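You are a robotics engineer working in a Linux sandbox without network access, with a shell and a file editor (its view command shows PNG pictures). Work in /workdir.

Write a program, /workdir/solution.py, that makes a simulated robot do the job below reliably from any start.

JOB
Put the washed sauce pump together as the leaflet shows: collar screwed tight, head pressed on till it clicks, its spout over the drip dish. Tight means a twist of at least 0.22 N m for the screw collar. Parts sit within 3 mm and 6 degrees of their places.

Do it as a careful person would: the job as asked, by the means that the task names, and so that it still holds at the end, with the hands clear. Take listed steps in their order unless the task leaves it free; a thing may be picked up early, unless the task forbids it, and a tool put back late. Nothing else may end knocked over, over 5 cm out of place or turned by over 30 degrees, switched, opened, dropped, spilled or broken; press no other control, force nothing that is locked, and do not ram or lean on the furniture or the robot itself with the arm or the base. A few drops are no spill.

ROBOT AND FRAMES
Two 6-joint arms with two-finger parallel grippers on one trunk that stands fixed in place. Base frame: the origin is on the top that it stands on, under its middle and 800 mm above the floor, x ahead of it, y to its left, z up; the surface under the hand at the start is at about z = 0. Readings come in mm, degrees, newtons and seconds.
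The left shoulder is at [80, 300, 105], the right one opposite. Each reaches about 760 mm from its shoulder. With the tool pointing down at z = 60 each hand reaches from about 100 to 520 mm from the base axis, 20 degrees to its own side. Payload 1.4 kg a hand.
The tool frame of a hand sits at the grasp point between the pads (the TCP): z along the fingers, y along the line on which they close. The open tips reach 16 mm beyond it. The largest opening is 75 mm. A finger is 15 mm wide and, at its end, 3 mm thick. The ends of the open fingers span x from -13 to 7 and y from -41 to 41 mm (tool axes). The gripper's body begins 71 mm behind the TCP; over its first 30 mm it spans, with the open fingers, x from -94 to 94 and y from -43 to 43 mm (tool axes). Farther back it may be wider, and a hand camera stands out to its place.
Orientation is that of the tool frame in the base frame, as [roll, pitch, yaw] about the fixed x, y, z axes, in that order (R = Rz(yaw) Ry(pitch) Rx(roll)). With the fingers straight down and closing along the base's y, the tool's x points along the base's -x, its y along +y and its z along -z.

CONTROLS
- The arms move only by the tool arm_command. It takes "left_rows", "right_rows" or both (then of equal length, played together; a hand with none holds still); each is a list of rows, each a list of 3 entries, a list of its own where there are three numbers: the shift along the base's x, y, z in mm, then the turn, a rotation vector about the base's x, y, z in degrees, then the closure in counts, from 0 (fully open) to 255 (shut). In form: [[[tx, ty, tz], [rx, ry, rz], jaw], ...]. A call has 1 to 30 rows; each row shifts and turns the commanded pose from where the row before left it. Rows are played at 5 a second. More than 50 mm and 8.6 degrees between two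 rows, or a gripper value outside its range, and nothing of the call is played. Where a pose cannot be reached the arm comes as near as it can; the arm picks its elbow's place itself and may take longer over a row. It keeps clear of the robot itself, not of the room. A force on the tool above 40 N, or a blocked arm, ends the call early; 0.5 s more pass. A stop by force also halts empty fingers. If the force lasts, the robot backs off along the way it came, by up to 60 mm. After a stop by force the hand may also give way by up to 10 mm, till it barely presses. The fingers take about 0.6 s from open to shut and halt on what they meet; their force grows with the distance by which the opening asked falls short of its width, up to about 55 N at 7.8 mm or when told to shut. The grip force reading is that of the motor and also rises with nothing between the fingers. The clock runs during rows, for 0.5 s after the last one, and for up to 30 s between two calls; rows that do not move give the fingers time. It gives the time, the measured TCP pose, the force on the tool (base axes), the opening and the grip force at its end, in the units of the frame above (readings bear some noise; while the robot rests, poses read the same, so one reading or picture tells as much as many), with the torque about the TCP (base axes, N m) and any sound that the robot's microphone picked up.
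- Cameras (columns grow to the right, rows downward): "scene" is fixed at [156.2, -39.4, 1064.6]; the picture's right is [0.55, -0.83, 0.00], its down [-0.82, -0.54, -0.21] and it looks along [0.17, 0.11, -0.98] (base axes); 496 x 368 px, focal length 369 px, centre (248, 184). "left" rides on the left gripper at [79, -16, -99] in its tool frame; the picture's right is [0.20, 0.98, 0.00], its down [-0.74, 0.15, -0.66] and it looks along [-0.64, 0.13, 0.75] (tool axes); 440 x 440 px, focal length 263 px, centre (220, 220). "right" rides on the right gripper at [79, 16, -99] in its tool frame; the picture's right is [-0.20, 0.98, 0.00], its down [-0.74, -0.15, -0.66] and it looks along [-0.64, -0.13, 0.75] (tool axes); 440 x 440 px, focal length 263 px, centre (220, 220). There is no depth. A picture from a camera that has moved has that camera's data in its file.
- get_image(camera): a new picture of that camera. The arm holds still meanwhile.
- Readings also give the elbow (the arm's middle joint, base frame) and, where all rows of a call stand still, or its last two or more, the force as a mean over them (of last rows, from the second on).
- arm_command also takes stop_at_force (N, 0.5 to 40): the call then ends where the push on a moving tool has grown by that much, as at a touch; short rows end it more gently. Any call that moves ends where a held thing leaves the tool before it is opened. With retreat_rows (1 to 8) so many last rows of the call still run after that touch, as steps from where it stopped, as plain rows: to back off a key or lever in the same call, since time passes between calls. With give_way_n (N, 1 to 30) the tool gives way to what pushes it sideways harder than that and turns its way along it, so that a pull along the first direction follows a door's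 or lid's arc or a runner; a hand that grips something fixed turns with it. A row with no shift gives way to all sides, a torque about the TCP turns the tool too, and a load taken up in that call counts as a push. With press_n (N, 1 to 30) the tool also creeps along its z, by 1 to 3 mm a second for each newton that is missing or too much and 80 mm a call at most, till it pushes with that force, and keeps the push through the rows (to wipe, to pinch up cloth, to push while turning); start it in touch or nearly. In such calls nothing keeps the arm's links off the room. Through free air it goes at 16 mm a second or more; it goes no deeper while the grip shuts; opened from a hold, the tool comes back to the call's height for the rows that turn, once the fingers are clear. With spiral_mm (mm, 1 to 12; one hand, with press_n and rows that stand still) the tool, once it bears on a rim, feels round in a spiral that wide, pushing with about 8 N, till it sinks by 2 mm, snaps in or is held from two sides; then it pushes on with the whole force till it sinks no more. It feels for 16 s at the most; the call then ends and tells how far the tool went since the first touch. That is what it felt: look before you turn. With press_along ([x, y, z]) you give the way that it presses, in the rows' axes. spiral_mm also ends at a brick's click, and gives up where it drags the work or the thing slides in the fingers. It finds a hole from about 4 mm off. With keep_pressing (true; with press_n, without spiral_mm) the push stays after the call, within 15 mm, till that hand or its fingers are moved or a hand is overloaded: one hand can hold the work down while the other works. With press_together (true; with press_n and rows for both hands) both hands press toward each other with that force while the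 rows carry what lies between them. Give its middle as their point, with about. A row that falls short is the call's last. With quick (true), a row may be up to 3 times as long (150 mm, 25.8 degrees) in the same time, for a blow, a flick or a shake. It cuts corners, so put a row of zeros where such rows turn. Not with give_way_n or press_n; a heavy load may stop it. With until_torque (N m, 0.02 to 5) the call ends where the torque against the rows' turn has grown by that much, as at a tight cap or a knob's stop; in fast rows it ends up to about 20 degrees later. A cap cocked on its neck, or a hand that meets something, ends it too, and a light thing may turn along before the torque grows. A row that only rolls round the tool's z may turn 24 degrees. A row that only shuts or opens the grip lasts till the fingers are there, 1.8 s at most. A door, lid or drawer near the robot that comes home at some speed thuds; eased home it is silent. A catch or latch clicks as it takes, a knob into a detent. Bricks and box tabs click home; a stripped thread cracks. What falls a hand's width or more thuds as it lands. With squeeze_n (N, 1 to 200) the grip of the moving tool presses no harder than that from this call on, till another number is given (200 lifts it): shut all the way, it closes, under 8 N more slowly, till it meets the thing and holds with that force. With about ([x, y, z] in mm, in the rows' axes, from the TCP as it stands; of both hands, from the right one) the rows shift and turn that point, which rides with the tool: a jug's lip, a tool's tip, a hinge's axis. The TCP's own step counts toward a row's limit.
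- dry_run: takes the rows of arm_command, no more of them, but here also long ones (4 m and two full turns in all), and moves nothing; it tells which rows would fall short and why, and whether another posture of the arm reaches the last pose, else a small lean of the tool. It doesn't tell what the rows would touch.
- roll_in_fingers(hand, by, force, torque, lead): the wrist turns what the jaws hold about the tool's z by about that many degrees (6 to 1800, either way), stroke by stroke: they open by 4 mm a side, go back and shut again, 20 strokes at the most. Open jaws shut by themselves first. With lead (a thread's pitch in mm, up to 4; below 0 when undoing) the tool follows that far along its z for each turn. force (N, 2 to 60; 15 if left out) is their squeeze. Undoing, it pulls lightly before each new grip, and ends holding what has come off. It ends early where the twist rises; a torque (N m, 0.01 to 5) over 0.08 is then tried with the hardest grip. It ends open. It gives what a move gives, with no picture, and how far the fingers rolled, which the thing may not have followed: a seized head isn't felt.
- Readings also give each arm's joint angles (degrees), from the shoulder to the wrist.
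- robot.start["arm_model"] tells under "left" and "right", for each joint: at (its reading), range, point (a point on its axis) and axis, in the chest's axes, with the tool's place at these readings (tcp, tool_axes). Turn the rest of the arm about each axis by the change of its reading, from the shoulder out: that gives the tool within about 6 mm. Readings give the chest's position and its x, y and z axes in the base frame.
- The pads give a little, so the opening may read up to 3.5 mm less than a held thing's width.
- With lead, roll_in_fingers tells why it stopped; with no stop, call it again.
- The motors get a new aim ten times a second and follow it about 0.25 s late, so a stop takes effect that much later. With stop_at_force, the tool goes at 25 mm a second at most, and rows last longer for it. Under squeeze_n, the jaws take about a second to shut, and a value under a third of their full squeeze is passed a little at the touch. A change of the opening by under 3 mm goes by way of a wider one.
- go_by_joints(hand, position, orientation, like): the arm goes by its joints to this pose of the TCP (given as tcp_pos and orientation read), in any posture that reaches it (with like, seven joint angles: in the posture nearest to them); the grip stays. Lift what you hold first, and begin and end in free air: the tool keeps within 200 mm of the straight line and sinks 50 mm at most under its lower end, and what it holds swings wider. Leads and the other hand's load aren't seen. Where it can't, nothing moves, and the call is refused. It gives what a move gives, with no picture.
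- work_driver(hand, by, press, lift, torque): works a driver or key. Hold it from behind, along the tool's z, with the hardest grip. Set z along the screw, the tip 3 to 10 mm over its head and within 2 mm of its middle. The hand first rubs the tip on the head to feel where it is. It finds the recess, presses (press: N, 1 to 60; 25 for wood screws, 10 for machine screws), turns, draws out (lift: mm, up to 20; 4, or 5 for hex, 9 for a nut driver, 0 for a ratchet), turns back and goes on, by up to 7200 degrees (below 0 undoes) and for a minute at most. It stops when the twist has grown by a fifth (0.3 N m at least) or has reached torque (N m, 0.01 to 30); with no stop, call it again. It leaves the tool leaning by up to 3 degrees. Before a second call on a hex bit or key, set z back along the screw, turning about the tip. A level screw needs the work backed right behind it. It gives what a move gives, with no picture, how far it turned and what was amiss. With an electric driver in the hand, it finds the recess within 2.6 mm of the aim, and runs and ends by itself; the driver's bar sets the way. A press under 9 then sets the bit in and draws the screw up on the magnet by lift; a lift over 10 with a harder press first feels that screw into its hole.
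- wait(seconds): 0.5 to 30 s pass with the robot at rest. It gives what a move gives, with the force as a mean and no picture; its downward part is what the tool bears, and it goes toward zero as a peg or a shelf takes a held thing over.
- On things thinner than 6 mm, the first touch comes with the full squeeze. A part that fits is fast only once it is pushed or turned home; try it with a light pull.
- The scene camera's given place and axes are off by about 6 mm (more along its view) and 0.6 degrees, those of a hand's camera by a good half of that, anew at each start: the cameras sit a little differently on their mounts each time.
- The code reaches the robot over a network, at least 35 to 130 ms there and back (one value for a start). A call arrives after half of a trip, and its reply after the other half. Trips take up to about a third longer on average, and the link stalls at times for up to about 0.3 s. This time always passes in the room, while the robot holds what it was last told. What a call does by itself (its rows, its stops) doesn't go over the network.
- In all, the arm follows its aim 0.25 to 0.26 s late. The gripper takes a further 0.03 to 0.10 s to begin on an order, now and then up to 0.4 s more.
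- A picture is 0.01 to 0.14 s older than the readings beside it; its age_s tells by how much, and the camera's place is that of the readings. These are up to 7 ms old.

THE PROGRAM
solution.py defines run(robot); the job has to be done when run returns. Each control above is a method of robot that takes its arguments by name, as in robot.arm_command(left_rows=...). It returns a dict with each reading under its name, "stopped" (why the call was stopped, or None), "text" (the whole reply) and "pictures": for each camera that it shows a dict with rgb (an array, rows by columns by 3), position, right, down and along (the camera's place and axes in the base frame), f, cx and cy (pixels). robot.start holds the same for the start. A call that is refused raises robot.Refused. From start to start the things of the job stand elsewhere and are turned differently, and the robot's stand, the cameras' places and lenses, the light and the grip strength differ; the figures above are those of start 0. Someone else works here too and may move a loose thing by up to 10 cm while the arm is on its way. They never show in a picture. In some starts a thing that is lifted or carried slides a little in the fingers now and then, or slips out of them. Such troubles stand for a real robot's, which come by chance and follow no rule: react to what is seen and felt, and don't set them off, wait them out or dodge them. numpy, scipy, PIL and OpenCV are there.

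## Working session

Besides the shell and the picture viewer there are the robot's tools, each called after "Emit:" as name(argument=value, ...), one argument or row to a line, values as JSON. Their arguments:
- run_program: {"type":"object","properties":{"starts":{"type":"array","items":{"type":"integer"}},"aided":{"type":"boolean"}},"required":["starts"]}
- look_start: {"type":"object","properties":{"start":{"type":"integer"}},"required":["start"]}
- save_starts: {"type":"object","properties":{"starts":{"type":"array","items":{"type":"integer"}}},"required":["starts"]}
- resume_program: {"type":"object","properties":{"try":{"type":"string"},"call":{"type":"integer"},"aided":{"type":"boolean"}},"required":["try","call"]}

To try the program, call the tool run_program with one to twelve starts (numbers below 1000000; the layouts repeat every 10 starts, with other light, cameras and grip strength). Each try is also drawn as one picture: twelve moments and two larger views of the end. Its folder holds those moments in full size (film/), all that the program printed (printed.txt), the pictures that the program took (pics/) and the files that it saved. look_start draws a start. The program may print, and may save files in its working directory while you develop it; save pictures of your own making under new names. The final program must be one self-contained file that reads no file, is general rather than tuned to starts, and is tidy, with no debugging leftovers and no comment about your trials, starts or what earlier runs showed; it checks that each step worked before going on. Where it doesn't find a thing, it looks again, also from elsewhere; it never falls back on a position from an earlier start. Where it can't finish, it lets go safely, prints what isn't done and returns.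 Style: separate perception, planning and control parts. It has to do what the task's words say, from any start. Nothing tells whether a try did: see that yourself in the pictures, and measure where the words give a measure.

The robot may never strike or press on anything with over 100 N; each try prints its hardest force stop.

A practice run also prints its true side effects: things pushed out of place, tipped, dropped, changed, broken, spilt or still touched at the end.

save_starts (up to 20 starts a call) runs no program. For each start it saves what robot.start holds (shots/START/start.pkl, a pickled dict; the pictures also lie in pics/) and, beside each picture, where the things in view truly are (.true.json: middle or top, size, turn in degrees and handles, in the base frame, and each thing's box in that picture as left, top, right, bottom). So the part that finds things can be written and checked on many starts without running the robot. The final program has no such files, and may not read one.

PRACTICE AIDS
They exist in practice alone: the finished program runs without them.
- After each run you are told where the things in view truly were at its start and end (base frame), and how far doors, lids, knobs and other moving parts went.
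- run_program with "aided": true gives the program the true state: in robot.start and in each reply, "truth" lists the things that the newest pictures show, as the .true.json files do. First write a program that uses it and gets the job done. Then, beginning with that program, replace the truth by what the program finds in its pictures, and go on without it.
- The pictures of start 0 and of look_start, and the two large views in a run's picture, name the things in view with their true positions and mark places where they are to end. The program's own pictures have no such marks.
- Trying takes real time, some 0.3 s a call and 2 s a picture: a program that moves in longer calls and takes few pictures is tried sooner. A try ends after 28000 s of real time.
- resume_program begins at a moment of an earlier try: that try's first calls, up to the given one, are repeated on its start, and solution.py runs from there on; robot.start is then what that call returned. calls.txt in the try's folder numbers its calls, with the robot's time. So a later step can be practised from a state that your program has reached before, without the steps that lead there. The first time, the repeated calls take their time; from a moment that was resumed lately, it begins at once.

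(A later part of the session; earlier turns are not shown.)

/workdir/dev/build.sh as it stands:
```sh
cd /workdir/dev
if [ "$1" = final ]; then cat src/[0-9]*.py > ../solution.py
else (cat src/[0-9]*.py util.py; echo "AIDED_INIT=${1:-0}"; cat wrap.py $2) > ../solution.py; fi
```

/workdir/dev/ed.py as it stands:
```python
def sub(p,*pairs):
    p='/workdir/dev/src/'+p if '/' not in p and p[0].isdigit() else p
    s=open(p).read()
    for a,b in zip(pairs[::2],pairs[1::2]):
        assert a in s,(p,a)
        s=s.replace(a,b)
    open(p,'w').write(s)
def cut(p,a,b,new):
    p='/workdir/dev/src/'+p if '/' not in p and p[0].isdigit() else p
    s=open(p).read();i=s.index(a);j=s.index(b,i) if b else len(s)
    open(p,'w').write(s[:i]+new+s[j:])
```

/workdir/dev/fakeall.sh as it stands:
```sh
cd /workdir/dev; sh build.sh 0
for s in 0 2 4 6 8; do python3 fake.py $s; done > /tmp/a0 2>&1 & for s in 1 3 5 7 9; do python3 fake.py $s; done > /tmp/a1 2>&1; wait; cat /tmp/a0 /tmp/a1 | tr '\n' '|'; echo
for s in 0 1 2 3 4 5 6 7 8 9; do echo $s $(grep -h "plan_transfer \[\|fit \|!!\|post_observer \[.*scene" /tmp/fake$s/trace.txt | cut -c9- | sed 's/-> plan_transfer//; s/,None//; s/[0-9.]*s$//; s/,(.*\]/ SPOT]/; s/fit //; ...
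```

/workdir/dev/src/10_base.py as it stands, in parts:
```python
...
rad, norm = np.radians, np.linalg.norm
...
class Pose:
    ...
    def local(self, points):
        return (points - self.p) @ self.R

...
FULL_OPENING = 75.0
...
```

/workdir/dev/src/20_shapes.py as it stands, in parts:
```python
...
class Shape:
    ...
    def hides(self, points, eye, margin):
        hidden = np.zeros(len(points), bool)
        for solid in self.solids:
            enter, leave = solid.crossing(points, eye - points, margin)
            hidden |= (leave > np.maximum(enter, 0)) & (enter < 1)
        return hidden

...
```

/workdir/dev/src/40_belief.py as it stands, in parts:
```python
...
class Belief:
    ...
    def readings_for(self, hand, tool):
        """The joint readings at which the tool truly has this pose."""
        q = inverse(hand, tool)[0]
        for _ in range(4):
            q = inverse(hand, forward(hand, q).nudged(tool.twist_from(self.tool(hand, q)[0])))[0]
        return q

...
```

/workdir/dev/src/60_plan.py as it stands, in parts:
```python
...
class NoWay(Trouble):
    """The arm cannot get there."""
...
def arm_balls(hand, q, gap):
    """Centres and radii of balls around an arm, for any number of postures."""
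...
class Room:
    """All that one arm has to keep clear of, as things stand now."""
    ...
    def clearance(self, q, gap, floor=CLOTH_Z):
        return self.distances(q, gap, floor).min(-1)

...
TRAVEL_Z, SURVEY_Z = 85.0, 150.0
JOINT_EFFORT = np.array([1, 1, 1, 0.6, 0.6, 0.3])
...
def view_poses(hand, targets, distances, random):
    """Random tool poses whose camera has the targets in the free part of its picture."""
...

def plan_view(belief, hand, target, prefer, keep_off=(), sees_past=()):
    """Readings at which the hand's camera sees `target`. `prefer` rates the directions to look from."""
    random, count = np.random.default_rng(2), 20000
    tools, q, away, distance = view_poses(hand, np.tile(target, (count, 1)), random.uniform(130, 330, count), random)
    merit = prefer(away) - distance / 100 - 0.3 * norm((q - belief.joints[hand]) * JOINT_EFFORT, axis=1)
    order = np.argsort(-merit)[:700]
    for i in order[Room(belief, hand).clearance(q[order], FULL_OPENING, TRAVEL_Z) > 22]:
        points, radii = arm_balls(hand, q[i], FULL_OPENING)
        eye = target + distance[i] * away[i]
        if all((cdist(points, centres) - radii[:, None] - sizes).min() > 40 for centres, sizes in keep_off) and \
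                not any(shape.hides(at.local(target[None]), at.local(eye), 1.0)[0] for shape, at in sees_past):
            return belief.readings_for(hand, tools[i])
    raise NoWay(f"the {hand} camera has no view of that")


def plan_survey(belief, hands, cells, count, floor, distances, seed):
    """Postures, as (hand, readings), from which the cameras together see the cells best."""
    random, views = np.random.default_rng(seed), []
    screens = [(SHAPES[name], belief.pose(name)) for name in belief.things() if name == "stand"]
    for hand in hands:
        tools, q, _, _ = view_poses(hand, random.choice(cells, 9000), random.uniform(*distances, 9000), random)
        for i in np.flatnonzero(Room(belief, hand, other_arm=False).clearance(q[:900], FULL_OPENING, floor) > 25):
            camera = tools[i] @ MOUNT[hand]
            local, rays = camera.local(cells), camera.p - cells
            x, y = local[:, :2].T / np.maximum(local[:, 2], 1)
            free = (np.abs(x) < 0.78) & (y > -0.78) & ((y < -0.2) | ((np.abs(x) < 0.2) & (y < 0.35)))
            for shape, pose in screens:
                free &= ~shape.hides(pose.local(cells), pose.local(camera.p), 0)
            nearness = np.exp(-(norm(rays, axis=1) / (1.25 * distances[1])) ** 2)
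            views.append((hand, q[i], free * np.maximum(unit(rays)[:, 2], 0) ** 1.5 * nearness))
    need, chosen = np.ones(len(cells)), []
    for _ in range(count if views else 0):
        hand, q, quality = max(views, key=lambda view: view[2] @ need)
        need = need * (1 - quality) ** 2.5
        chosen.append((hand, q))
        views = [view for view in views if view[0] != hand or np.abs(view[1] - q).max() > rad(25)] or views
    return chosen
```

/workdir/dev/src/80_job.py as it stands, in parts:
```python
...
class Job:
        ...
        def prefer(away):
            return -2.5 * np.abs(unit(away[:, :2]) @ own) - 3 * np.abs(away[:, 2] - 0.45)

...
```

```bash
cd /workdir/dev; cat src/30_picture.py src/50_find.py
```

```text
# =====================================================================================
# Perception: edges in pictures
# =====================================================================================

def sample(image, pixels):
    """The image's values at pixel positions of shape (a, b, 2)."""
    return cv2.remap(image, np.ascontiguousarray(pixels, np.float32), None, cv2.INTER_LINEAR)


def doubled(normals):
    """Directions with their angle doubled, so that both senses of an edge count the same."""
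    return np.stack([normals[..., 0] ** 2 - normals[..., 1] ** 2, 2 * normals[..., 0] * normals[..., 1]], -1)


def signature(normals, bright_left):
    """What a picture's field of edges holds where an edge with these normals lies."""
    sided = 0.5 * bright_left[:, None]
    return np.hstack([(1 - sided) * doubled(normals), -sided * normals]).astype(np.float32)


def blueness(rgb):
    """About 0.4 on the board, 0 on anything grey and below -0.4 on red, whatever the colour cast."""
    red, green, blue = cv2.GaussianBlur(rgb.astype(np.float32), (0, 0), 0.7).transpose(2, 0, 1)
    tint = (green + blue - 2 * red) / (green + blue + 30)
    return tint - np.median(tint[np.abs(tint) < 0.18])


@dataclass
class Shot:
    """A picture as it came, with the arms' readings at the time."""
    camera: str
    data: dict
    joints: dict
    gaps: dict

    def picture(self):
        return Picture(self.camera, self.data, self.data["rgb"])

    def board_picture(self):
        """A picture in which nothing shows but the board's blue."""
        blue = np.clip(blueness(self.data["rgb"]) / 0.14 - 1, 0, 1)
        return Picture(self.camera, self.data, np.dstack([60 + 120 * blue] * 3))


class Picture:
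    """A camera's picture, with what is needed to find edges in it."""

    def __init__(self, camera, data, rgb):
        self.camera, self.rgb, self.f = camera, rgb, data["f"]
        self.centre = np.array([data["cx"], data["cy"]]) - 0.5
        self.grey = rgb.astype(np.float32).mean(-1)
        vivid = np.clip(3 * rgb.astype(np.float32) - 2 * self.grey[..., None], 0, 400)
        tone = cv2.GaussianBlur((vivid / 255) ** 0.6 * 255, (0, 0), 0.7)
        self.gx, self.gy = (cv2.Sobel(tone, cv2.CV_32F, *d, scale=1 / 8) for d in ((1, 0), (0, 1)))
        xx, yy, xy = (self.gx ** 2).mean(-1), (self.gy ** 2).mean(-1), (self.gx * self.gy).mean(-1)
        strength = np.sqrt((xx + yy + np.hypot(xx - yy, 2 * xy)) / 2)
        self.faint = float(np.clip(2.2 * np.percentile(strength, 20), 1.2, 4.0))
        angle = np.arctan2(2 * xy, xx - yy) / 2
        across = np.dstack([np.cos(angle), np.sin(angle)])
        grid = np.indices(strength.shape)[::-1].transpose(1, 2, 0)
        crest = (strength >= sample(strength, grid + across)) & (strength > sample(strength, grid - across))
        weight = crest * strength ** 2 / (strength ** 2 + (1.6 * self.faint) ** 2)
        self.slope = np.dstack([self.gx.mean(-1), self.gy.mean(-1)])
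        brighter = across * np.sign((across * self.slope).sum(-1, keepdims=True))
        self.crests = (np.dstack([doubled(across), brighter]) * weight[..., None]).astype(np.float32)
        self.fields = {}

    @cached_property
    def looks(self):
        """How much each pixel has of some looks that tell the things apart, from 0 to 1."""
        blue, light = blueness(self.rgb), self.grey / np.percentile(self.grey, 95)
        plain = np.clip(2 - np.abs(blue) / 0.13, 0, 1)
        glint = cv2.morphologyEx(light, cv2.MORPH_TOPHAT, np.ones((5, 5), np.uint8))
        looks = {"plain": plain, "red": np.clip(-blue / 0.25 - 1, 0, 1),
                 "dark": plain * np.clip(3 - light / 0.2, 0, 1), "white": plain * np.clip(light / 0.2 - 2, 0, 1),
                 "glinting": np.clip(cv2.GaussianBlur(glint * plain, (0, 0), 1.8) / 0.07, 0, 1)}
        return {name: image.astype(np.float32) for name, image in looks.items()}

    def field(self, blur):
        """Thin edges, as doubled directions and as directions to their brighter side, smeared to peak at about 1."""
        if blur not in self.fields:
            self.fields[blur] = cv2.GaussianBlur(self.crests, (0, 0), blur) * np.float32(2.4 * blur)
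        return self.fields[blur]

    def project(self, local):
        """Pixels of points in the camera's frame."""
        return local[..., :2] / np.maximum(local[..., 2:], 1) * self.f + self.centre

    def inside(self, local, border=3):
        height, width = self.rgb.shape[:2]
        pixels = self.project(local)
        return (local[..., 2] > 25) & (pixels > border).all(-1) & (pixels < (width - border, height - border)).all(-1)

    def normals(self, local, tangents):
        along = unit(self.project(local + 0.1 * tangents) - self.project(local))
        return np.stack([-along[..., 1], along[..., 0]], -1)

    def nearest_edges(self, pixels, normals, bright_left, reach):
        """How far along each normal the best edge lies, and whether there is one."""
        steps = np.arange(-reach - 0.5, reach + 0.6, 0.5)
        track = pixels[:, None] + normals[:, None] * steps[:, None]
        gx, gy = sample(self.gx, track), sample(self.gy, track)
        nx, ny = normals[:, :1, None], normals[:, 1:, None]
        across, along = np.sqrt(((gx * nx + gy * ny) ** 2).mean(-1)), np.sqrt(((gy * nx - gx * ny) ** 2).mean(-1))
        before, here, after = across[:, :-2], across[:, 1:-1], across[:, 2:]
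        peak = (here >= before) & (here > after) & (here > self.faint) & (here > 1.8 * along[:, 1:-1])
        peak &= ~bright_left[:, None] | ((sample(self.slope, track[:, 1:-1]) * normals[:, None]).sum(-1) < 0)
        merit = peak * np.sqrt(np.minimum(here, 12)) * np.exp(-0.5 * (steps[1:-1] / (0.6 * reach)) ** 2)
        best = np.arange(len(pixels)), merit.argmax(1)
        bend = np.minimum(before[best] - 2 * here[best] + after[best], -1e-6)
        found = merit[best] > 0
        return found * (steps[1:-1][best[1]] + 0.25 * (before[best] - after[best]) / bend), found


@dataclass
class Match:
    """How a thing lies in a picture, as a twist from where it was expected."""
    twist: np.ndarray
    information: np.ndarray
    pull: np.ndarray
    support: float
    pinned: float
    count: int


class Outline:
    """The edge points of a thing that a camera should see."""

    def __init__(self, picture, camera, shape, pose, blockers):
        self.picture, self.camera, self.pose = picture, camera, pose
        eye = pose.local(camera.p)
        points, tangents, edge, bright_left = shape.outline(eye)
        local = camera.local(pose(points))
        way = np.cumsum(np.minimum(norm(np.diff(picture.project(local), axis=0, prepend=0), axis=1), 1.5))
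        seen = (np.diff(way // 1.5, prepend=-1) > 0) & picture.inside(local) & ~shape.hides(points, eye, -0.4)
        for other, at, margin in blockers:
            if seen.any():
                seen[seen] = ~other.hides(at.local(pose(points[seen])), at.local(camera.p), margin)
        self.points, self.tangents, self.edge, self.bright_left = (a[seen] for a in (points, tangents, edge, bright_left))

    def __len__(self):
        return len(self.points)

    def place(self, twist):
        """Pixels, normals and depths, and how the pixels move with a further twist."""
        pose = self.pose.nudged(twist)
        arm = self.points @ pose.R.T
        local = self.camera.local(arm + pose.p)
        normals = self.picture.normals(local, self.tangents @ pose.R.T @ self.camera.R)
        depth = np.maximum(local[:, 2], 1)
        slope = np.concatenate([np.broadcast_to(np.eye(2), (len(arm), 2, 2)),
                                -local[:, :2, None] / depth[:, None, None]], 2)
        slope = slope @ self.camera.R.T * (self.picture.f / depth)[:, None, None]
        motion = np.concatenate([slope, np.cross(arm[:, None], slope)], 2)
        return self.picture.project(local), normals, depth, motion

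    def edges(self, twist, reach):
        """For each point: its normal, how it moves along it, how far off the picture's edge is, and its weight."""
        pixels, normals, depth, motion = self.place(twist)
        offset, found = self.picture.nearest_edges(pixels, normals, self.bright_left, reach)
        sharing = np.minimum(np.bincount(self.edge)[self.edge], 14)
        trust = found / (0.5 ** 2 + sharing * (0.2 ** 2 + (0.15 * self.picture.f / depth) ** 2))
        return normals, np.einsum("ni,nij->nj", normals, motion), offset, trust


def search_twist(outlines, root):
    """The twist, within a spread of root @ root.T, that lays the outlines best on their pictures' edges."""
    stride = max(1, sum(map(len, outlines)) // (70 + 40 * len(outlines)))
    placed = [[values[::stride] for values in outline.place(np.zeros(6))] for outline in outlines]
    across = np.vstack([np.einsum("ni,nij->nj", normals, motion) for _, normals, _, motion in placed]) @ root
    _, sizes, modes = np.linalg.svd(across / np.sqrt(len(across)), full_matrices=False)
    modes, sizes = root @ modes[sizes > 0.5].T, sizes[sizes > 0.5]
    if not len(sizes):
        return np.zeros(6)
    random, count = np.random.default_rng(0), int(np.clip(12 * np.prod(np.maximum(sizes, 1)), 200, 4000))
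    guesses = np.vstack([0 * sizes, 1.3 * random.standard_normal((count, len(sizes)))])
    for blur, keep, step in ((2.5, 24, 1.5), (1.5, 10, 0.7), (0.9, 1, 0)):
        merit = -0.008 * (guesses ** 2).sum(1)
        for outline, (pixels, normals, _, motion) in zip(outlines, placed):
            moved = pixels[:, None] + (motion @ modes @ guesses.T).transpose(0, 2, 1)
            wanted = signature(normals, outline.bright_left[::stride])
            merit += np.einsum("nkc,nc->k", sample(outline.picture.field(blur), moved), wanted) / len(across)
        best = guesses[np.argsort(-merit)[:keep]]
        jitter = random.standard_normal((25 * keep, len(sizes))) * np.minimum(step / sizes, 0.7)
        guesses = np.vstack([best, np.repeat(best, 25, 0) + jitter])
    return modes @ best[0]


def fit_outlines(outlines, covariance, tolerance=0.9):
    """Lays one thing's outlines on their pictures' edges, given the spread of where the thing may be."""
    values, vectors = np.linalg.eigh(covariance)
    root = vectors * np.sqrt(np.maximum(values, 1e-12))
    twist = search_twist(outlines, root)
    for reach in (3.0, 2.0, 1.5 * tolerance / 0.9):
        normals, J, offset, trust = map(np.concatenate, zip(*(outline.edges(twist, reach) for outline in outlines)))
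        wanted = offset + J @ twist
        for _ in range(3):
            weight = trust / (1 + ((wanted - J @ twist) / (0.35 * reach)) ** 2)
            information, pull = J.T @ (J * weight[:, None]), J.T @ (weight * wanted)
            twist = root @ np.linalg.solve(np.eye(6) + root.T @ information @ root, root.T @ pull)
    good = (trust > 0) & (np.abs(wanted - J @ twist) < tolerance)
    return Match(twist, information, pull, good.mean(), np.linalg.eigvalsh(normals[good].T @ normals[good])[0], len(good))


# =====================================================================================
# Perception: finding things whose place is not known
# =====================================================================================

def find_board(belief, shot):
    """Puts the board, the largest blue thing in the scene camera's picture, into the belief."""
    picture, camera = shot.board_picture(), belief.pose("scene camera")
    count, labels, stats, _ = cv2.connectedComponentsWithStats((picture.rgb[..., 0] > 120).astype(np.uint8))
    if count < 2 or stats[1:, cv2.CC_STAT_AREA].max() < 1000:
        return False
    pixels = np.argwhere(labels == 1 + stats[1:, cv2.CC_STAT_AREA].argmax())[:, ::-1]
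    rays = np.c_[(pixels - picture.centre) / picture.f, np.ones(len(pixels))] @ camera.R.T
    points = camera.p + rays * (BOARD_Z - camera.p[2]) / rays[:, 2:]
    (x, y), _, turn = cv2.minAreaRect(points[:, :2].astype(np.float32))
    belief.put("board", standing(x, y, CLOTH_Z, wrap(rad(turn), np.pi / 2) - np.pi / 2),
               spread((12, 12, 0.3), (0.05, 0.05, 5)))
    return belief.see_board_roughly(picture) > 0


@dataclass(frozen=True)
class Sought:
    """How a thing is searched for: the look of some points on it, the grid's step, and its turns about z."""
    look: str
    marks: np.ndarray
    step: float
    turns: np.ndarray = (0.0,)


def marks_on(radius, *heights):
    return np.vstack([radius * spin(2, rad(np.arange(0, 360, 60)))[:, :, 0] + z * UP for z in heights])


def turns(step, whole):
    return rad(np.arange(0, whole, step))


SOUGHT = {
    "stand": Sought("red", np.array([(x, -14.5, z) for x in (-30, 0, 30) for z in (47, 75)]), 6, turns(7.5, 360)),
    "lid": Sought("plain", marks_on(40, LID_PLATE + 0.5), 5, turns(7.5, 180)),
    "head": Sought("red", marks_on(10, 31), 4, turns(15, 360)),
    "dish": Sought("plain", marks_on(18, 19), 4, turns(10, 180)),
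    "collar": Sought("dark", marks_on(17, 20.5), 3),
    "barrel": Sought("white", marks_on(14.2, 30, 60, 88.5), 3),
    "spring": Sought("glinting", marks_on(9.8, 12, 25, 38), 2.5),
    "piston": Sought("dark", marks_on(8, 13.6), 2.5),
    "ball": Sought("glinting", marks_on(1, 7), 2),
}


class View:
    """A picture from a known camera pose, in which the robot and the things already found are masked."""

    def __init__(self, picture, belief, but=None):
        self.picture, self.camera = picture, belief.pose(picture.camera + " camera")
        self.blockers = belief.blockers(picture.camera, but)
        free = np.ones(picture.grey.shape, np.float32)
        for shape, pose, _ in self.blockers:
            for solid in shape.solids[shape is SHAPES["board"]:][:1 if shape is SHAPES["board"] else None]:
                local = self.camera.local(pose(solid.cloud))
                if (local[:, 2] > 5).sum() > 2:
                    corners = picture.project(local[local[:, 2] > 5]).round().astype(np.int32)
                    cv2.fillConvexPoly(free, cv2.convexHull(corners), 0)
        self.free = cv2.erode(free, np.ones((7, 7), np.uint8))
        self.layers = {}

    def layer(self, blur):
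        if blur not in self.layers:
            edges = cv2.GaussianBlur(self.picture.crests[..., :2] * self.free[..., None], (0, 0), blur) * 2.4 * blur
            self.layers[blur] = np.dstack([edges / np.maximum(norm(edges, axis=-1, keepdims=True), 1), self.free])
        return self.layers[blur]

    def worth(self, points):
        """How well the view shows what lies about the points."""
        local = self.camera.local(points)
        shown = sample(self.free, self.picture.project(local)[None])[0] * (local[:, 2] > 40)
        return shown.mean() * min(1.0, (self.picture.f / norm(local, axis=1).mean()) ** 1.5)

    def evidence(self, name, pose, shifts):
        """For each shift of the thing: the share of its edges in view, that of them that shows, and the same
        for its marks."""
        shape, sought, picture = SHAPES[name], SOUGHT[name], self.picture
        eye, shifts = pose.local(self.camera.p), (shifts @ self.camera.R).astype(np.float32)
        points, tangents = shape.outline(eye)[:2]
        chosen = np.flatnonzero(~shape.hides(points, eye, -0.4))
        chosen = chosen[np.linspace(0, len(chosen) - 1, 48).astype(int)]
        local = self.camera.local(pose(points[chosen]))
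        normals = doubled(picture.normals(local, tangents[chosen] @ pose.R.T @ self.camera.R)).astype(np.float32)
        blur = 1.5 if sought.step * picture.f < 3 * local[:, 2].mean() else 2.5
        values = sample(self.layer(blur), picture.project(local[:, None].astype(np.float32) + shifts))
        marks = sought.marks if name == "ball" else sought.marks[~shape.hides(sought.marks, eye, -0.4)]
        if len(marks):
            pixels = picture.project(self.camera.local(pose(marks))[:, None] + shifts)
            shown = sample(self.free, pixels)
            marked = shown.mean(0), (shown * sample(picture.looks[sought.look], pixels)).mean(0)
        else:
            marked = np.zeros((2, len(shifts)))
        return np.array([values[..., 2].mean(0), np.einsum("nkc,nc->k", values[..., :2], normals) / 48, *marked])


def resting_height(board, points, reach):
    """About how high a thing rests whose underside reaches so far around each point."""
    beyond = np.abs(board.local(points)[..., :2]).max(-1) - BOARD_SIZE / 2
    return np.interp(beyond, (0, reach), (BOARD_Z, CLOTH_Z))


def rate(views, name, pose, shifts):
    """How much the views speak for the thing being at `pose`, moved by each of the shifts."""
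    around = pose(SHAPES[name].middle) + shifts[::max(1, len(shifts) // 16)]
    worths = np.array([view.worth(around) for view in views])
    total = np.zeros((4, len(shifts)))
    for i in np.argsort(-worths)[:7]:
        if worths[i] > 0.02:
            nearness = min(1.0, (views[i].picture.f / norm(views[i].camera.p - pose.p)) ** 1.5)
            total += nearness * views[i].evidence(name, pose, shifts)
    return total[1] / (total[0] + 0.5) + 0.4 * total[3] / (total[2] + 0.3)


def shows(view, name, pose):
    """Whether one view shows the thing within a few mm of `pose`; None if too little of that place is in view."""
    ticks = np.arange(-4, 4.1, 2)
    edges_seen, edges, marks_seen, marks = view.evidence(name, pose, np.stack(np.meshgrid(ticks, ticks, [0.0]), -1).reshape(-1, 3))
    if edges_seen.max() < 0.3:
        return None
    return bool((edges / (edges_seen + 0.05) + 0.4 * marks / (marks_seen + 0.05)).max() > 0.55)


def work_area(belief, step, around=None):
    """A grid over the table within the arms' reach, or over as much of it as lies `around` a point."""
    x, y = np.meshgrid(np.arange(-140 + step / 2, 220, step), np.arange(-340 + step / 2, 255, step))
    points = belief.pose("board").p + np.c_[x.ravel(), y.ravel(), np.full(x.size, 12)]
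    if around is None:
        return points
    distances = norm((points - around)[:, :2], axis=1)
    return points[distances < distances.min() + 110 + step / 2]


def propose(views, board, name, attitudes, tiles, count):
    """The likeliest poses of the thing on a grid over the tiles, as (rating, pose)."""
    step, found = SOUGHT[name].step, []
    ticks = np.arange(-TILE / 2, TILE / 2, step)
    grid = np.stack(np.meshgrid(ticks, ticks, [0.0]), -1).reshape(-1, 3)
    for tile in tiles:
        spots = tile + grid
        spots[:, 2] = resting_height(board, spots, 0.6 * np.ptp(SHAPES[name].cloud[:, 0]) / 2)
        for attitude in attitudes:
            ratings = rate(views, name, attitude.moved(spots.mean(0)), spots - spots.mean(0))
            found.append((ratings.max(), attitude.moved(spots[ratings.argmax()])))
    chosen = []
    for rating, pose in sorted(found, key=lambda entry: -entry[0]):
        if len(chosen) < count and all(norm(pose.p - other.p) > 2 * step or norm(pose.R - other.R) > 0.5
                                       for _, other in chosen):
            chosen.append((rating, pose))
    return chosen


def resting_doubt(board, name, pose):
    """How a thing may be turned and raised, about its middle: more so where it lies across the board's edge."""
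    beyond = np.abs(board.local(pose(SHAPES[name].cloud))[:, :2]).max(-1) - BOARD_SIZE / 2
    height, tilt = (2.5, 5) if beyond.min() < 1 and beyond.max() > -1 else (0.5, 0.6)
    if name in ("stand", "head"):
        height, tilt = max(height, 1.5), max(tilt, 2.5)
    doubt = spread((3, 3, height), (tilt, tilt, 5))
    if name in ROUND_PARTS:
        across = np.eye(6)
        across[3:, 3:] -= np.outer(pose.axis, pose.axis)
        doubt = across @ doubt @ across.T
    return doubt


def refine(views, board, name, pose):
    """Lays the thing on the edges of all views at once. Gives its rating and pose."""
    shape = SHAPES[name]
    if name == "head" and norm((pose.p - board(HEAD_PEG))[:2]) < 9:
        pose = Pose(board(HEAD_PEG), pose.R)
    best = sorted(views, key=lambda view: -view.worth(pose(shape.cloud)))[:8]
    for share in (1, 0.3):
        outlines = [Outline(view.picture, view.camera, shape, pose, view.blockers) for view in best]
        outlines = [outline for outline in outlines if len(outline) > 8]
        if outlines:
            A = carry_twist(-pose.R @ shape.middle)
            pose = pose.nudged(fit_outlines(outlines, share * A @ resting_doubt(board, name, pose) @ A.T, 1.3).twist)
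    return rate(views, name, pose, np.zeros((1, 3)))[0], pose


def locate(views, board, name, tiles):
    """The thing's pose if the views show it on these tiles, and its rating."""
    best = (0, None)
    upright = [Pose(R=spin(2, turn)) for turn in SOUGHT[name].turns]
    lying = [Pose(R=spin(2, turn)) @ LYING[name] for turn in turns(12, 360)] if name in LYING else []
    for attitudes in (upright, lying):
        if best[0] < SURE:
            found = [refine(views, board, name, pose) for _, pose in propose(views, board, name, attitudes, tiles, 4)]
            best = max([best] + found, key=lambda entry: entry[0])
    return best


class Survey:
    """Pictures from all round, gone through again and again as more things are found in them."""

    def __init__(self, belief, shots):
        self.belief, self.shots = belief, shots
        self.pictures = [shot.picture() for shot in shots]

    def replay(self, shots, pictures):
        """Gives the pictures one by one, with the belief's arms as they stood for each."""
        now = dict(self.belief.joints), dict(self.belief.gaps)
        for shot, picture in zip(shots, pictures):
            self.belief.read(shot.joints, shot.gaps)
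            yield picture
        self.belief.read(*now)

    def calibrate(self):
        """Finds the arms' errors roughly from the board's blue, beginning with the fullest views of it."""
        belief, rough = self.belief, [shot.board_picture() for shot in self.shots]
        shown = [len(Outline(picture, belief.pose(picture.camera + " camera"), BOARD_PLATE, belief.pose("board"),
                             belief.blockers(picture.camera, "board"))) for picture in self.replay(self.shots, rough)]
        order = np.argsort(shown)[::-1]
        self.shots, self.pictures, rough = ([items[i] for i in order] for items in (self.shots, self.pictures, rough))
        for picture in self.replay(self.shots, rough):
            belief.see_board_roughly(picture)
        self.views()

    def views(self):
        """Fits all that is known to the pictures, without counting them as seen yet."""
        doubt, views = self.belief.P.copy(), []
        for picture in self.replay(self.shots, self.pictures):
            self.belief.look(picture)
            views.append(View(picture, self.belief))
        self.belief.P = doubt
        return views

    def find(self, names, tiles):
        """Puts the things into the belief. Gives the names of those that do not show."""
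        belief, missing = self.belief, []
        for name in names:
            rating, pose = locate(self.views(), belief.pose("board"), name, tiles)
            if rating < PLAUSIBLE:
                missing.append(name)
                continue
            belief.put(name, pose, np.zeros((6, 6)))
            belief.loosen(name, 0.15 * resting_doubt(belief.pose("board"), name, pose), SHAPES[name].middle)
        for picture in self.replay(self.shots, self.pictures):
            belief.look(picture)
        return missing


TILE, PLAUSIBLE, SURE = 60.0, 0.6, 0.75
ROUND_PARTS = ("barrel", "ball", "spring", "piston", "collar")
```

```bash
cd /workdir/dev; python3 - <<'E'
from ed import *
cut('60_plan.py','def plan_view(','def plan_survey(','''def plan_view(belief, hand, target, prefer, keep_off=(), sees_past=()):
    """Readings at which the hand's camera sees `target`. `prefer` rates the directions to look from."""
    random, count, room = np.random.default_rng(2), 30000, Room(belief, hand)
    tools, q, away, distance = view_poses(hand, np.tile(target, (count, 1)), random.uniform(130, 400, count), random)
    merit = prefer(away) - distance / 100 - 0.3 * norm((q - belief.joints[hand]) * JOINT_EFFORT, axis=1)
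    eyes = target + distance[:, None] * away
    for batch in np.array_split(np.argsort(-merit), 1 + len(merit) // 300):
        for i in batch[room.clearance(q[batch], FULL_OPENING, TRAVEL_Z) > 22]:
            points, radii = arm_balls(hand, q[i], FULL_OPENING)
            if all((cdist(points, centres) - radii[:, None] - sizes).min() > 35 for centres, sizes in keep_off) and \\
                    not any(shape.hides(at.local(target[None]), at.local(eyes[i]), 1.0)[0] for shape, at in sees_past):
                return belief.readings_for(hand, tools[i])
    raise NoWay(f"the {hand} camera has no view of that")


''')
E
cat fake.py | head -60; time sh fakeall.sh
```

```text
"""Kinematic stand-in: perfect arms, every look succeeds. Catches crashes and planning dead ends."""
import sys,os
os.environ['OPENBLAS_NUM_THREADS']='1'
s=int(sys.argv[1]);os.makedirs(f'/tmp/fake{s}',exist_ok=True);os.chdir(f'/tmp/fake{s}')
exec(compile(open('/workdir/solution.py').read(),'/workdir/solution.py','exec'))
import glob,json
d=pickle.load(open(f'/workdir/shots/{s}/start.pkl','rb'));T={}
for f in glob.glob(f'/workdir/shots/{s}/pics/*.true.json')+glob.glob(f'/workdir/shots/{(s+10)%20}/pics/*.true.json'):
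    for x in json.load(open(f))['things']:T.setdefault(x['name'],x)
T.setdefault('valve ball',dict(name='valve ball',centre=[317,-47,55],size=[14,14,14],yaw=0,tilt=0))
d['truth']=list(T.values())
class Fake:
    Refused=RuntimeError;start=d
    def __init__(s): s.r=dict(d,pictures={},truth=[]);s.c={h:forward(h,read_joints(d,h)) for h in HANDS};s.pics=0
    def get_image(s,camera): s.pics+=1;return dict(pictures={camera:d['pictures'][camera]})
    def arm_command(s,**k):
        s.r=dict(s.r)
        for h in HANDS:
            rows=k.get(h+'_rows',[]);assert len(rows)<=30
            for t,w,j in rows:
                assert norm(t)<=50 and norm(w)<=8.6 and 0<=j<=255 and isinstance(j,int),(t,w,j)
                s.c[h]=s.c[h].nudged(np.r_[t,rad(w)]);assert inverse(h,s.c[h])[1]>-.06,('limit',np.degrees(inverse(h,s.c[h])[0]));s.r['t']+=.2
                g=75*(1-j/255);B=Dev.job.belief
                for n in PARTS:
                    for gr in PARTS[n].grips:
                        if n in B.value and norm(B.pose(n)(gr.height*UP)-B.pose(h)((gr.pad_x,0,gr.bite)))<5 and (n!='dish' or abs(B.pose(n).R[:,int(gr.width<60)]@B.pose(h).R[:,1])>.8): g=max(g,gr.width-1)
                s.r[h+'_finger_gap']=round(g,1)
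            s.r[h+'_tcp_pos']=s.c[h].p.tolist();s.r[h+'_orientation']=Rotation.from_matrix(s.c[h].R).as_euler('xyz',degrees=True).tolist()
        s.r['t']+=.6;return s.r
fit_outlines=lambda o,C,t=0:Match(np.zeros(6),np.eye(6)*1e-3,np.zeros(6),.9,10,sum(map(len,o)))
import glob
def _locate(views,board,name,tiles):
    p=pickle.load(open('/workdir/dev/found_start%d.pkl'%(s%10),'rb'))[name]
    return 1,Pose(*p)
locate=_locate;shows=lambda *a:None;Survey.views=lambda S:[];Survey.calibrate=lambda S:0
def find_board(B,shot): B.put('board',Pose(*pickle.load(open('/workdir/dev/found_start%d.pkl'%(s%10),'rb'))['board']),spread(1,1));return True
_chk=Job.check_seat
def _check(j,h,c): j.belief.value[h.name]=Pose(h.seat.p,h.seat.R);_chk(j,h,c)
Job.check_seat=_check
_scr=Job.screw_collar
def _screw(j):
    j.belief.value['collar'].p[2]=18
    try:_scr(j)
    except Trouble as e:
        if 'screw down' not in str(e): raise
Job.screw_collar=_screw
Arms.bear=lambda A,*a:A.reply.update(heard='snap')
overlay=lambda *a:np.zeros((4,4,3),np.uint8);cv2.imwrite=lambda *a:0
r=Fake();run(r);print(s,'t',round(r.r['t']),'pics',r.pics,'calls',Dev.job.robot.n,'cpu',round(time.process_time()))
0 t 650 pics 123 calls 342 cpu 26|2 t 640 pics 123 calls 343 cpu 25|4 t 636 pics 123 calls 344 cpu 25|6 t 645 pics 125 calls 354 cpu 27|8 t 653 pics 125 calls 353 cpu 31|1 t 688 pics 129 calls 364 cpu 36|3 t 662 pics 128 calls 358 cpu 31|5 t 681 pics 128 calls 358 cpu 32|7 t 665 pics 128 calls 357 cpu 30|9 t 683 pics 130 calls 370 cpu 32|
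0 dish [L m13.8 -30] !! NoWay the R camera has no view of that NOOBS lid [L m11.0 -43] barrel [R m11.3 -70] ball [R m13.7 -24] spring [L m14.5 -43] piston [R m14.9 -30] collar [R m13.6 -30] head [R m13.5 -50]
1 dish [L m16.8 -17 SPOT] [R m14.1 -30] lid [L m14.5 -30] barrel [R m14.8 -36] ball [R m13.9 -24] spring [L m15.4 -30] piston [R m15.5 -30] collar [L m13.8 -30] !! NoWay the R camera has no view of that NOOBS head [R m14.0 -50]
2 dish [L m14.0 -30] lid [L m13.7 -43] barrel [R m13.2 -50] ball [R m13.8 -24] spring [R m15.8 -24] piston [R m15.0 -36] collar [R m14.1 -30] head [R m12.6 -50]
3 dish [L m17.0 -10 SPOT] [R m14.4 -30] lid [L m14.3 -30] barrel [R m14.3 -43] ball [R m14.1 -24] spring [R m15.4 -30] piston [L m14.7 -43] collar [R m14.3 -30] head [R m14.0 -50]
4 dish [L m14.4 -30] lid [L m14.2 -36] barrel [R m14.3 -43] ball [L m12.9 -36] spring [R m15.6 -24] piston [L m14.7 -43] collar [R m14.1 -30] head [L m12.7 -50]
5 dish [L m15.1 -10 SPOT] [R m13.2 -24] lid [R m12.6 -36] barrel [R m14.8 -36] ball [R m13.3 -30] spring [L m12.7 -50] piston [R m15.5 -30] collar [R m14.1 -30] head [R m14.1 -36]
6 dish [R m10.6 -36] lid [R m14.5 -30] barrel [R m14.8 -36] ball [L m8.8 -43] spring [R m15.6 -24] piston [R m15.2 -36] collar [R m13.9 -30] head [R m15.2 -36]
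7 dish [L m15.2 -24 SPOT] [L m14.4 -30] lid [R m14.2 -36] barrel [R m14.8 -36] ball [R m14.0 -24] spring [R m15.8 -24] piston [L m13.0 -60] collar [R m14.5 -30] head [R m12.8 -43]
8 dish [L m9.4 -24] !! NoWay the R camera has no view of that NOOBS lid [L m14.5 -30] barrel [R m14.8 -36] ball [L m12.6 -36] spring [R m13.1 -50] piston [R m15.3 -30] collar [R m13.6 -36] head [R m15.2 -36]
9 dish [L m15.8 -10 SPOT] [R m12.8 -24] lid [L m14.5 -30] barrel [R m14.8 -36] ball [L m11.5 -30] spring [R m15.4 -30] piston [R m15.2 -30] collar [L m13.8 -36] !! NoWay the R camera has no view of that NOOBS head [R m14.7 -36]
real	2m43.127s
user	4m50.645s
sys	0m4.125s
```

```bash
cd /workdir/dev; sh build.sh 0
```

```text
(no output)
```

Emit:
run_program(
  starts=[20,21,22,23,24,25,26,27,28,29],
  aided=true,
)

```text
start 20: the simulator could not run this start; take another

start 21: the program did not end by itself; ended at 104 s after 42 calls; force stops 0; side effects: none; picture: runs/010_start21/film.png
truly, at the start (base frame, mm): sauce pump stand middle [233.0, -108.0, 96.0], turned 24.0 degrees; pump lid middle [403.0, 266.0, 69.0], turned 68.0 degrees; pump barrel middle [366.0, -30.0, 92.0], turned -47.0 degrees; valve ball middle [302.0, 101.0, 61.0], turned -164.0 degrees; return spring middle [255.0, 365.0, 68.0], turned 106.0 degrees; piston middle [427.0, 24.0, 86.0], turned -86.0 degrees; drip dish middle [202.0, 252.0, 64.0], turned -89.0 degrees; screw collar middle [179.0, 85.0, 64.0], turned 17.0 degrees; pump head middle [270.0, 257.0, 80.0], turned 1.0 degrees; bun bottom middle [321.0, -267.0, 28.0]; tomato slice middle [345.0, -380.0, 22.0]; pump drying board middle [293.0, 193.0, 66.0], turned -89.0 degrees; tongs middle [457.0, 439.0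, 63.0], turned -2.0 degrees; bun bottom middle [218.0, -268.0, 28.0]; part-fried beef patty middle [597.0, -278.0, 68.0]; bamboo board middle [276.0, -430.0, 10.0], turned -85.0 degrees
truly, at the end (base frame, mm): sauce pump stand middle [233.0, -108.0, 96.0], turned 24.0 degrees; pump lid middle [403.0, 266.0, 69.0], turned 68.0 degrees; pump barrel middle [366.0, -30.0, 92.0], turned -47.0 degrees; valve ball middle [302.0, 101.0, 61.0], turned -164.0 degrees; return spring middle [255.0, 365.0, 68.0], turned 106.0 degrees; piston middle [427.0, 24.0, 86.0], turned -86.0 degrees; drip dish middle [202.0, 252.0, 64.0], turned -89.0 degrees; screw collar middle [179.0, 85.0, 64.0], turned 17.0 degrees; pump head middle [270.0, 257.0, 80.0], turned 1.0 degrees; dial middle [240.0, 450.0, 96.0], turned to 0.0 degrees (shut 0.0, open 355.0); pump drying board middle [293.0, 193.0, 66.0], turned -89.0 degrees; kitchen timer middle [240.0, 450.0, 65.0], turned -65.0 degrees; tongs middle [457.0, 439.0, 63.0], turned -2.0 degrees; bun bottom middle [321.0, -267.0, 28.0]; sauce pump leaflet middle [610.0, 135.0, 181.0], turned -90.0 degrees
truly, parts that move: drip tray slides from 0 (shut) to 85 (open) mm: 0 at the start, 0 to 0 on the way, 0 at the end; dial turns from 0 (shut) to 355 (open) degrees: 0 at the start, 0 to 0 on the way, 0 at the end

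start 22: the simulator could not run this start; take another

start 23: the program ran to its end; ended at 1196 s after 520 calls; force stops 0; side effects: kp head is still touched; picture: runs/010_start23/film.png
truly, at the start (base frame, mm): sauce pump stand middle [355.0, -119.0, 98.0], turned -25.0 degrees; pump lid middle [456.0, 228.0, 68.0], turned -107.0 degrees; pump barrel middle [433.0, 106.0, 98.0], turned 75.0 degrees; valve ball middle [269.0, 38.0, 61.0], turned 54.0 degrees; return spring middle [269.0, 78.0, 74.0], turned 25.0 degrees; piston middle [494.0, -11.0, 86.0], turned -76.0 degrees; drip dish middle [269.0, 268.0, 64.0], turned 73.0 degrees; screw collar middle [365.0, 118.0, 64.0], turned -2.0 degrees; pump head middle [329.0, 222.0, 80.0], turned -6.0 degrees; bun bottom middle [371.0, -317.0, 28.0]; tongs middle [507.0, 389.0, 63.0], turned -2.0 degrees; dial middle [290.0, 400.0, 96.0], turned to 0.0 degrees (shut 0.0, open 355.0); kitchen timer middle [290.0, 400.0, 65.0], turned -65.0 degrees; bun bottom middle [268.0, -318.0, 28.0]; pump drying board middle [344.0, 155.0, 66.0], turned -96.0 degrees; tomato slice middle [395.0, -430.0, 22.0]
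truly, at the end (base frame, mm): sauce pump stand middle [355.0, -119.0, 98.0], turned -25.0 degrees; pump lid middle [368.0, -90.0, 154.0], turned 154.0 degrees; piston middle [368.0, -90.0, 180.0], turned -84.0 degrees; drip dish middle [334.0, -165.0, 66.0], turned -25.0 degrees; screw collar middle [368.0, -90.0, 166.0], turned -24.0 degrees; pump head middle [357.0, -120.0, 235.0], turned -26.0 degrees; bun bottom middle [371.0, -317.0, 28.0]; pump drying board middle [344.0, 155.0, 66.0], turned -96.0 degrees; bun bottom middle [268.0, -318.0, 28.0]; sauce pump leaflet middle [660.0, 85.0, 181.0], turned -90.0 degrees; tomato slice middle [395.0, -430.0, 22.0]; part-fried beef patty middle [647.0, -328.0, 68.0]; tomato slice middle [260.0, -444.0, 22.0]
truly, parts that move: dial turns from 0 (shut) to 355 (open) degrees: 0 at the start, 0 to 0 on the way, 0 at the end
Not done: the head does not go in

start 24: the simulator could not run this start; take another

start 25: the simulator could not run this start; take another

start 26: the simulator could not run this start; take another

start 27: the program ran to its end; ended at 1123 s after 493 calls; force stops 0; side effects: none; picture: runs/010_start27/film.png
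truly, at the start (base frame, mm): sauce pump stand middle [340.0, -168.0, 98.0], turned -142.0 degrees; pump lid middle [408.0, 141.0, 69.0], turned -90.0 degrees; pump barrel middle [461.0, -13.0, 98.0], turned 67.0 degrees; return spring middle [226.0, -19.0, 74.0], turned 152.0 degrees; piston middle [523.0, 143.0, 86.0], turned 1.0 degrees; drip dish middle [244.0, 232.0, 61.0], turned 8.0 degrees; screw collar middle [241.0, 106.0, 64.0], turned 162.0 degrees; pump head middle [318.0, 151.0, 80.0], turned 0.0 degrees; bun bottom middle [371.0, -367.0, 28.0]; dial middle [290.0, 350.0, 96.0], turned to 0.0 degrees (shut 0.0, open 355.0); tongs middle [507.0, 339.0, 63.0], turned -2.0 degrees; kitchen timer middle [290.0, 350.0, 65.0], turned -65.0 degrees; bun bottom middle [268.0, -368.0, 28.0]; tomato slice middle [395.0, -480.0, 22.0]; pump drying board middle [340.0, 86.0, 66.0], turned -90.0 degrees; bamboo board middle [326.0, -530.0, 10.0], turned -85.0 degrees
truly, at the end (base frame, mm): sauce pump stand middle [339.0, -171.0, 98.0], turned -144.0 degrees; pump lid middle [357.0, -199.0, 153.0], turned -145.0 degrees; drip dish middle [310.0, -130.0, 68.0], turned 36.0 degrees; screw collar middle [356.0, -200.0, 165.0], turned 152.0 degrees; pump head middle [352.0, -170.0, 217.0], turned -174.0 degrees; dial middle [290.0, 350.0, 96.0], turned to 0.0 degrees (shut 0.0, open 355.0); kitchen timer middle [290.0, 350.0, 65.0], turned -65.0 degrees; bun bottom middle [371.0, -367.0, 28.0]; part-fried beef patty middle [647.0, -378.0, 68.0]; tomato slice middle [395.0, -480.0, 22.0]; bun bottom middle [268.0, -368.0, 28.0]; drip tray middle [576.0, -551.0, 23.0], slid to 0.0 (shut 0.0, open 85.0); pump drying board middle [340.0, 86.0, 66.0], turned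 -90.0 degrees; tongs middle [507.0, 339.0, 63.0], turned -2.0 degrees; electric griddle middle [662.0, -542.0, 33.0], turned -84.0 degrees; bamboo board middle [326.0, -530.0, 10.0], turned -85.0 degrees
truly, parts that move: dial turns from 0 (shut) to 355 (open) degrees: 0 at the start, 0 to 0 on the way, 0 at the end; drip tray slides from 0 (shut) to 85 (open) mm: 0 at the start, 0 to 0 on the way, 0 at the end
Not done: the head cannot be found

start 28: the program ran to its end; ended at 682 s after 303 calls; force stops 0; side effects: none; picture: runs/010_start28/film.png
truly, at the start (base frame, mm): sauce pump stand middle [255.0, -137.0, 98.0], turned -88.0 degrees; pump lid middle [377.0, 163.0, 69.0], turned -151.0 degrees; pump barrel middle [438.0, -104.0, 92.0], turned 124.0 degrees; return spring middle [265.0, 278.0, 68.0], turned 178.0 degrees; piston middle [458.0, -32.0, 86.0], turned 66.0 degrees; drip dish middle [202.0, 150.0, 64.0], turned -90.0 degrees; screw collar middle [194.0, 254.0, 58.0], turned 56.0 degrees; pump head middle [270.0, 155.0, 80.0], turned 0.0 degrees; tongs middle [457.0, 339.0, 63.0], turned -2.0 degrees; bun bottom middle [321.0, -367.0, 28.0]; dial middle [240.0, 350.0, 96.0], turned to 0.0 degrees (shut 0.0, open 355.0); kitchen timer middle [240.0, 350.0, 65.0], turned -65.0 degrees; tomato slice middle [345.0, -480.0, 22.0]; bun bottom middle [218.0, -368.0, 28.0]; part-fried beef patty middle [597.0, -378.0, 68.0]; pump drying board middle [292.0, 90.0, 66.0], turned -90.0 degrees
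truly, at the end (base frame, mm): sauce pump stand middle [255.0, -137.0, 98.0], turned -88.0 degrees; pump lid middle [286.0, -137.0, 154.0], turned -88.0 degrees; piston middle [287.0, -138.0, 181.0], turned 41.0 degrees; drip dish middle [204.0, -140.0, 66.0], turned -88.0 degrees; screw collar middle [286.0, -137.0, 175.0], turned -13.0 degrees; pump head middle [270.0, 155.0, 80.0], turned 0.0 degrees; dial middle [240.0, 350.0, 96.0], turned to 0.0 degrees (shut 0.0, open 355.0); bun bottom middle [321.0, -367.0, 28.0]; kitchen timer middle [240.0, 350.0, 65.0], turned -65.0 degrees; bun bottom middle [218.0, -368.0, 28.0]; tomato slice middle [345.0, -480.0, 22.0]; tongs middle [457.0, 339.0, 63.0], turned -2.0 degrees; tomato slice middle [210.0, -494.0, 22.0]; pump drying board middle [292.0, 90.0, 66.0], turned -90.0 degrees; bamboo board middle [276.0, -530.0, 10.0], turned -85.0 degrees; part-fried beef patty middle [597.0, -378.0, 68.0]
truly, parts that move: dial turns from 0 (shut) to 355 (open) degrees: 0 at the start, 0 to 0 on the way, 0 at the end; drip tray slides from 0 (shut) to 85 (open) mm: 0 at the start, 0 to 0 on the way, 0 at the end
Not done: the right arm cannot move that way

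start 29: the program ran to its end; ended at 1177 s after 505 calls; force stops 0; side effects: none; picture: runs/010_start29/film.png
truly, at the start (base frame, mm): sauce pump stand middle [232.0, -123.0, 98.0], turned -94.0 degrees; pump lid middle [360.0, 145.0, 69.0], turned -90.0 degrees; pump barrel middle [416.0, -14.0, 98.0], turned 42.0 degrees; return spring middle [256.0, 67.0, 74.0], turned 153.0 degrees; piston middle [342.0, 43.0, 92.0], turned 129.0 degrees; drip dish middle [205.0, 188.0, 64.0], turned -91.0 degrees; screw collar middle [171.0, 13.0, 64.0], turned -48.0 degrees; pump head middle [270.0, 155.0, 80.0], turned 0.0 degrees; tongs middle [457.0, 339.0, 63.0], turned -2.0 degrees; bun bottom middle [321.0, -367.0, 28.0]; dial middle [240.0, 350.0, 96.0], turned to 0.0 degrees (shut 0.0, open 355.0); kitchen timer middle [240.0, 350.0, 65.0], turned -65.0 degrees; bun bottom middle [218.0, -368.0, 28.0]; tomato slice middle [345.0, -480.0, 22.0]; part-fried beef patty middle [597.0, -378.0, 68.0]; pump drying board middle [292.0, 90.0, 66.0], turned -90.0 degrees
truly, at the end (base frame, mm): sauce pump stand middle [232.0, -123.0, 98.0], turned -94.0 degrees; pump lid middle [263.0, -125.0, 154.0], turned -95.0 degrees; piston middle [264.0, -125.0, 181.0], turned 131.0 degrees; drip dish middle [181.0, -119.0, 66.0], turned 87.0 degrees; screw collar middle [263.0, -125.0, 166.0], turned -77.0 degrees; pump head middle [270.0, 155.0, 80.0], turned 0.0 degrees; dial middle [240.0, 350.0, 96.0], turned to 0.0 degrees (shut 0.0, open 355.0); kitchen timer middle [240.0, 350.0, 65.0], turned -65.0 degrees; bun bottom middle [321.0, -367.0, 28.0]; bun bottom middle [218.0, -368.0, 28.0]; pump drying board middle [291.0, 90.0, 66.0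], turned -90.0 degrees; tongs middle [457.0, 339.0, 63.0], turned -2.0 degrees; tomato slice middle [210.0, -494.0, 22.0]; sauce pump leaflet middle [610.0, 35.0, 181.0], turned -90.0 degrees; part-fried beef patty middle [597.0, -378.0, 68.0]; bamboo board middle [276.0, -530.0, 10.0], turned -85.0 degrees
truly, parts that move: dial turns from 0 (shut) to 355 (open) degrees: 0 at the start, 0 to 0 on the way, 0 at the end; drip tray slides from 0 (shut) to 85 (open) mm: 0 at the start, 0 to 0 on the way, 0 at the end
Not done: the collar does not screw down
```

```bash
cd /workdir; uptime; free -m; ls runs | grep 010; ls runs/010_start21 runs/010_start20 2>&1 | head -30; tail -5 runs/010_start21/trace.txt; cat runs/010_start21/printed.txt | tail; dmesg 2>/dev/null | tail -5; du -sh runs/010*
```

```text
 16:22:29 up  3:23,  0 users,  load average: 0.10, 0.09, 1.71
               total        used        free      shared  buff/cache   available
Mem:            3984         368        3416          13         425        3616
Swap:              0           0           0
010_start20
010_start21
010_start22
010_start23
010_start24
010_start25
010_start26
010_start27
010_start28
010_start29
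runs/010_start20:
ov
pics
printed.txt
raw
solution.py
tape.pkl
trace.txt

runs/010_start21:
calls.txt
film
film.png
ov
pics
printed.txt
raw
solution.py
tape.pkl
trace.txt
 38   78   . r 24 at (214.3 69.7 211.7) lag (1.1 1.8 -1.5) (0.0 -0.5 0.4) F (0.9 1.3 1.3) T (0.02 -0.04 -0.01) gap 74.7 0.1   
 41  103   . r 33 at (207.9 -41.3 240.2) lag (1.1 0.6 -0.1) (0.1 0.2 -0.0) F (-1.8 -0.4 -0.4) T (0.04 0.02 -0.03) gap 74.7 0.0   
 42  103  locate (281.9 194.5 48.0)(0.0 0.0)-88 stand .
 42  103  -> locate [1.03,(227.2 -106.1 47.0)(2.0 0.7)26] 20.7s
 42  103  locate (281.5 193.8 48.0)(0.0 0.1)-88 lid .
13M	runs/010_start20
18M	runs/010_start21
13M	runs/010_start22
107M	runs/010_start23
13M	runs/010_start24
13M	runs/010_start25
13M	runs/010_start26
108M	runs/010_start27
81M	runs/010_start28
102M	runs/010_start29
```

```bash
cd /workdir; for s in 20 22 24 25 26; do tail -n 2 runs/010_start$s/trace.txt | cut -c1-120; cat runs/010_start$s/printed.txt | tail -n 2; done; for s in 23 27 28 29; do tail -n 1 runs/010_start$s/trace.txt; wc -l runs/010_start$s/trace.txt; done; ls -la --time-style=full-iso runs/010_start2*/trace.txt; ls runs/010_start23/pics | wc -l
```

```text
 42   86   . r 21 at (405.3 43.0 208.1) lag (-0.4 -0.1 1.1) (0.4 0.2 0.1) F (0.5 -0.1 0.3) T (0.00 0.02 -0.06) gap 75.2 
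 43   86  locate (385.0 143.8 48.0)(0.0 0.0)-89 stand .
 40   77   . r 19 at (340.3 -62.1 216.3) lag (-0.2 1.2 -0.5) (0.2 -0.1 0.1) F (1.4 1.1 0.5) T (0.01 -0.01 0.01) gap 75.2
 41   77  locate (335.3 141.4 48.0)(0.0 0.1)-90 stand .
 41   80  -> locate [1.16,(449.7 198.9 54.2)(0.5 0.1)88] 9.2s
 41   80  locate (379.6 146.6 47.8)(0.0 0.0)-92 head .
 39   76   . r 8 at (365.4 38.8 221.5) lag (-0.4 0.4 -0.1) (0.0 0.3 -0.1) F (-0.1 -1.1 -1.1) T (0.01 0.01 0.02) gap 75.0
 40   76  locate (344.1 89.0 48.0)(0.0 0.0)-90 stand .
 40   72   . r 8 at (303.2 102.7 203.4) lag (-2.0 0.5 4.5) (0.2 0.0 -0.1) F (-1.1 -2.4 -1.1) T (0.04 0.04 -0.04) gap 75.
 41   72  locate (292.9 86.9 48.0)(0.0 0.0)-90 stand .
520 1196 END cpu 178.597167853
889 runs/010_start23/trace.txt
493 1122 END cpu 209.91074388
821 runs/010_start27/trace.txt
303  682 END cpu 176.494612772
596 runs/010_start28/trace.txt
505 1177 END cpu 181.556196686
836 runs/010_start29/trace.txt
-rw-r--r-- 1 agent agent  2891 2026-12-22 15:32:38.684802756 +0000 runs/010_start20/trace.txt
-rw-r--r-- 1 agent agent  3009 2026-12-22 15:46:53.248843609 +0000 runs/010_start21/trace.txt
-rw-r--r-- 1 agent agent  2878 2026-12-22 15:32:25.724802136 +0000 runs/010_start22/trace.txt
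-rw-r--r-- 1 agent agent 82507 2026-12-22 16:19:53.736938289 +0000 runs/010_start23/trace.txt
-rw-r--r-- 1 agent agent  3117 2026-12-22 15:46:13.120841691 +0000 runs/010_start24/trace.txt
-rw-r--r-- 1 agent agent  2895 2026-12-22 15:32:25.764802138 +0000 runs/010_start25/trace.txt
-rw-r--r-- 1 agent agent  2879 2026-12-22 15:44:45.516837503 +0000 runs/010_start26/trace.txt
-rw-r--r-- 1 agent agent 76708 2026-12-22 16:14:57.520924128 +0000 runs/010_start27/trace.txt
-rw-r--r-- 1 agent agent 53040 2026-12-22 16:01:52.316886590 +0000 runs/010_start28/trace.txt
-rw-r--r-- 1 agent agent 81978 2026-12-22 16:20:32.488318996 +0000 runs/010_start29/trace.txt
326
```

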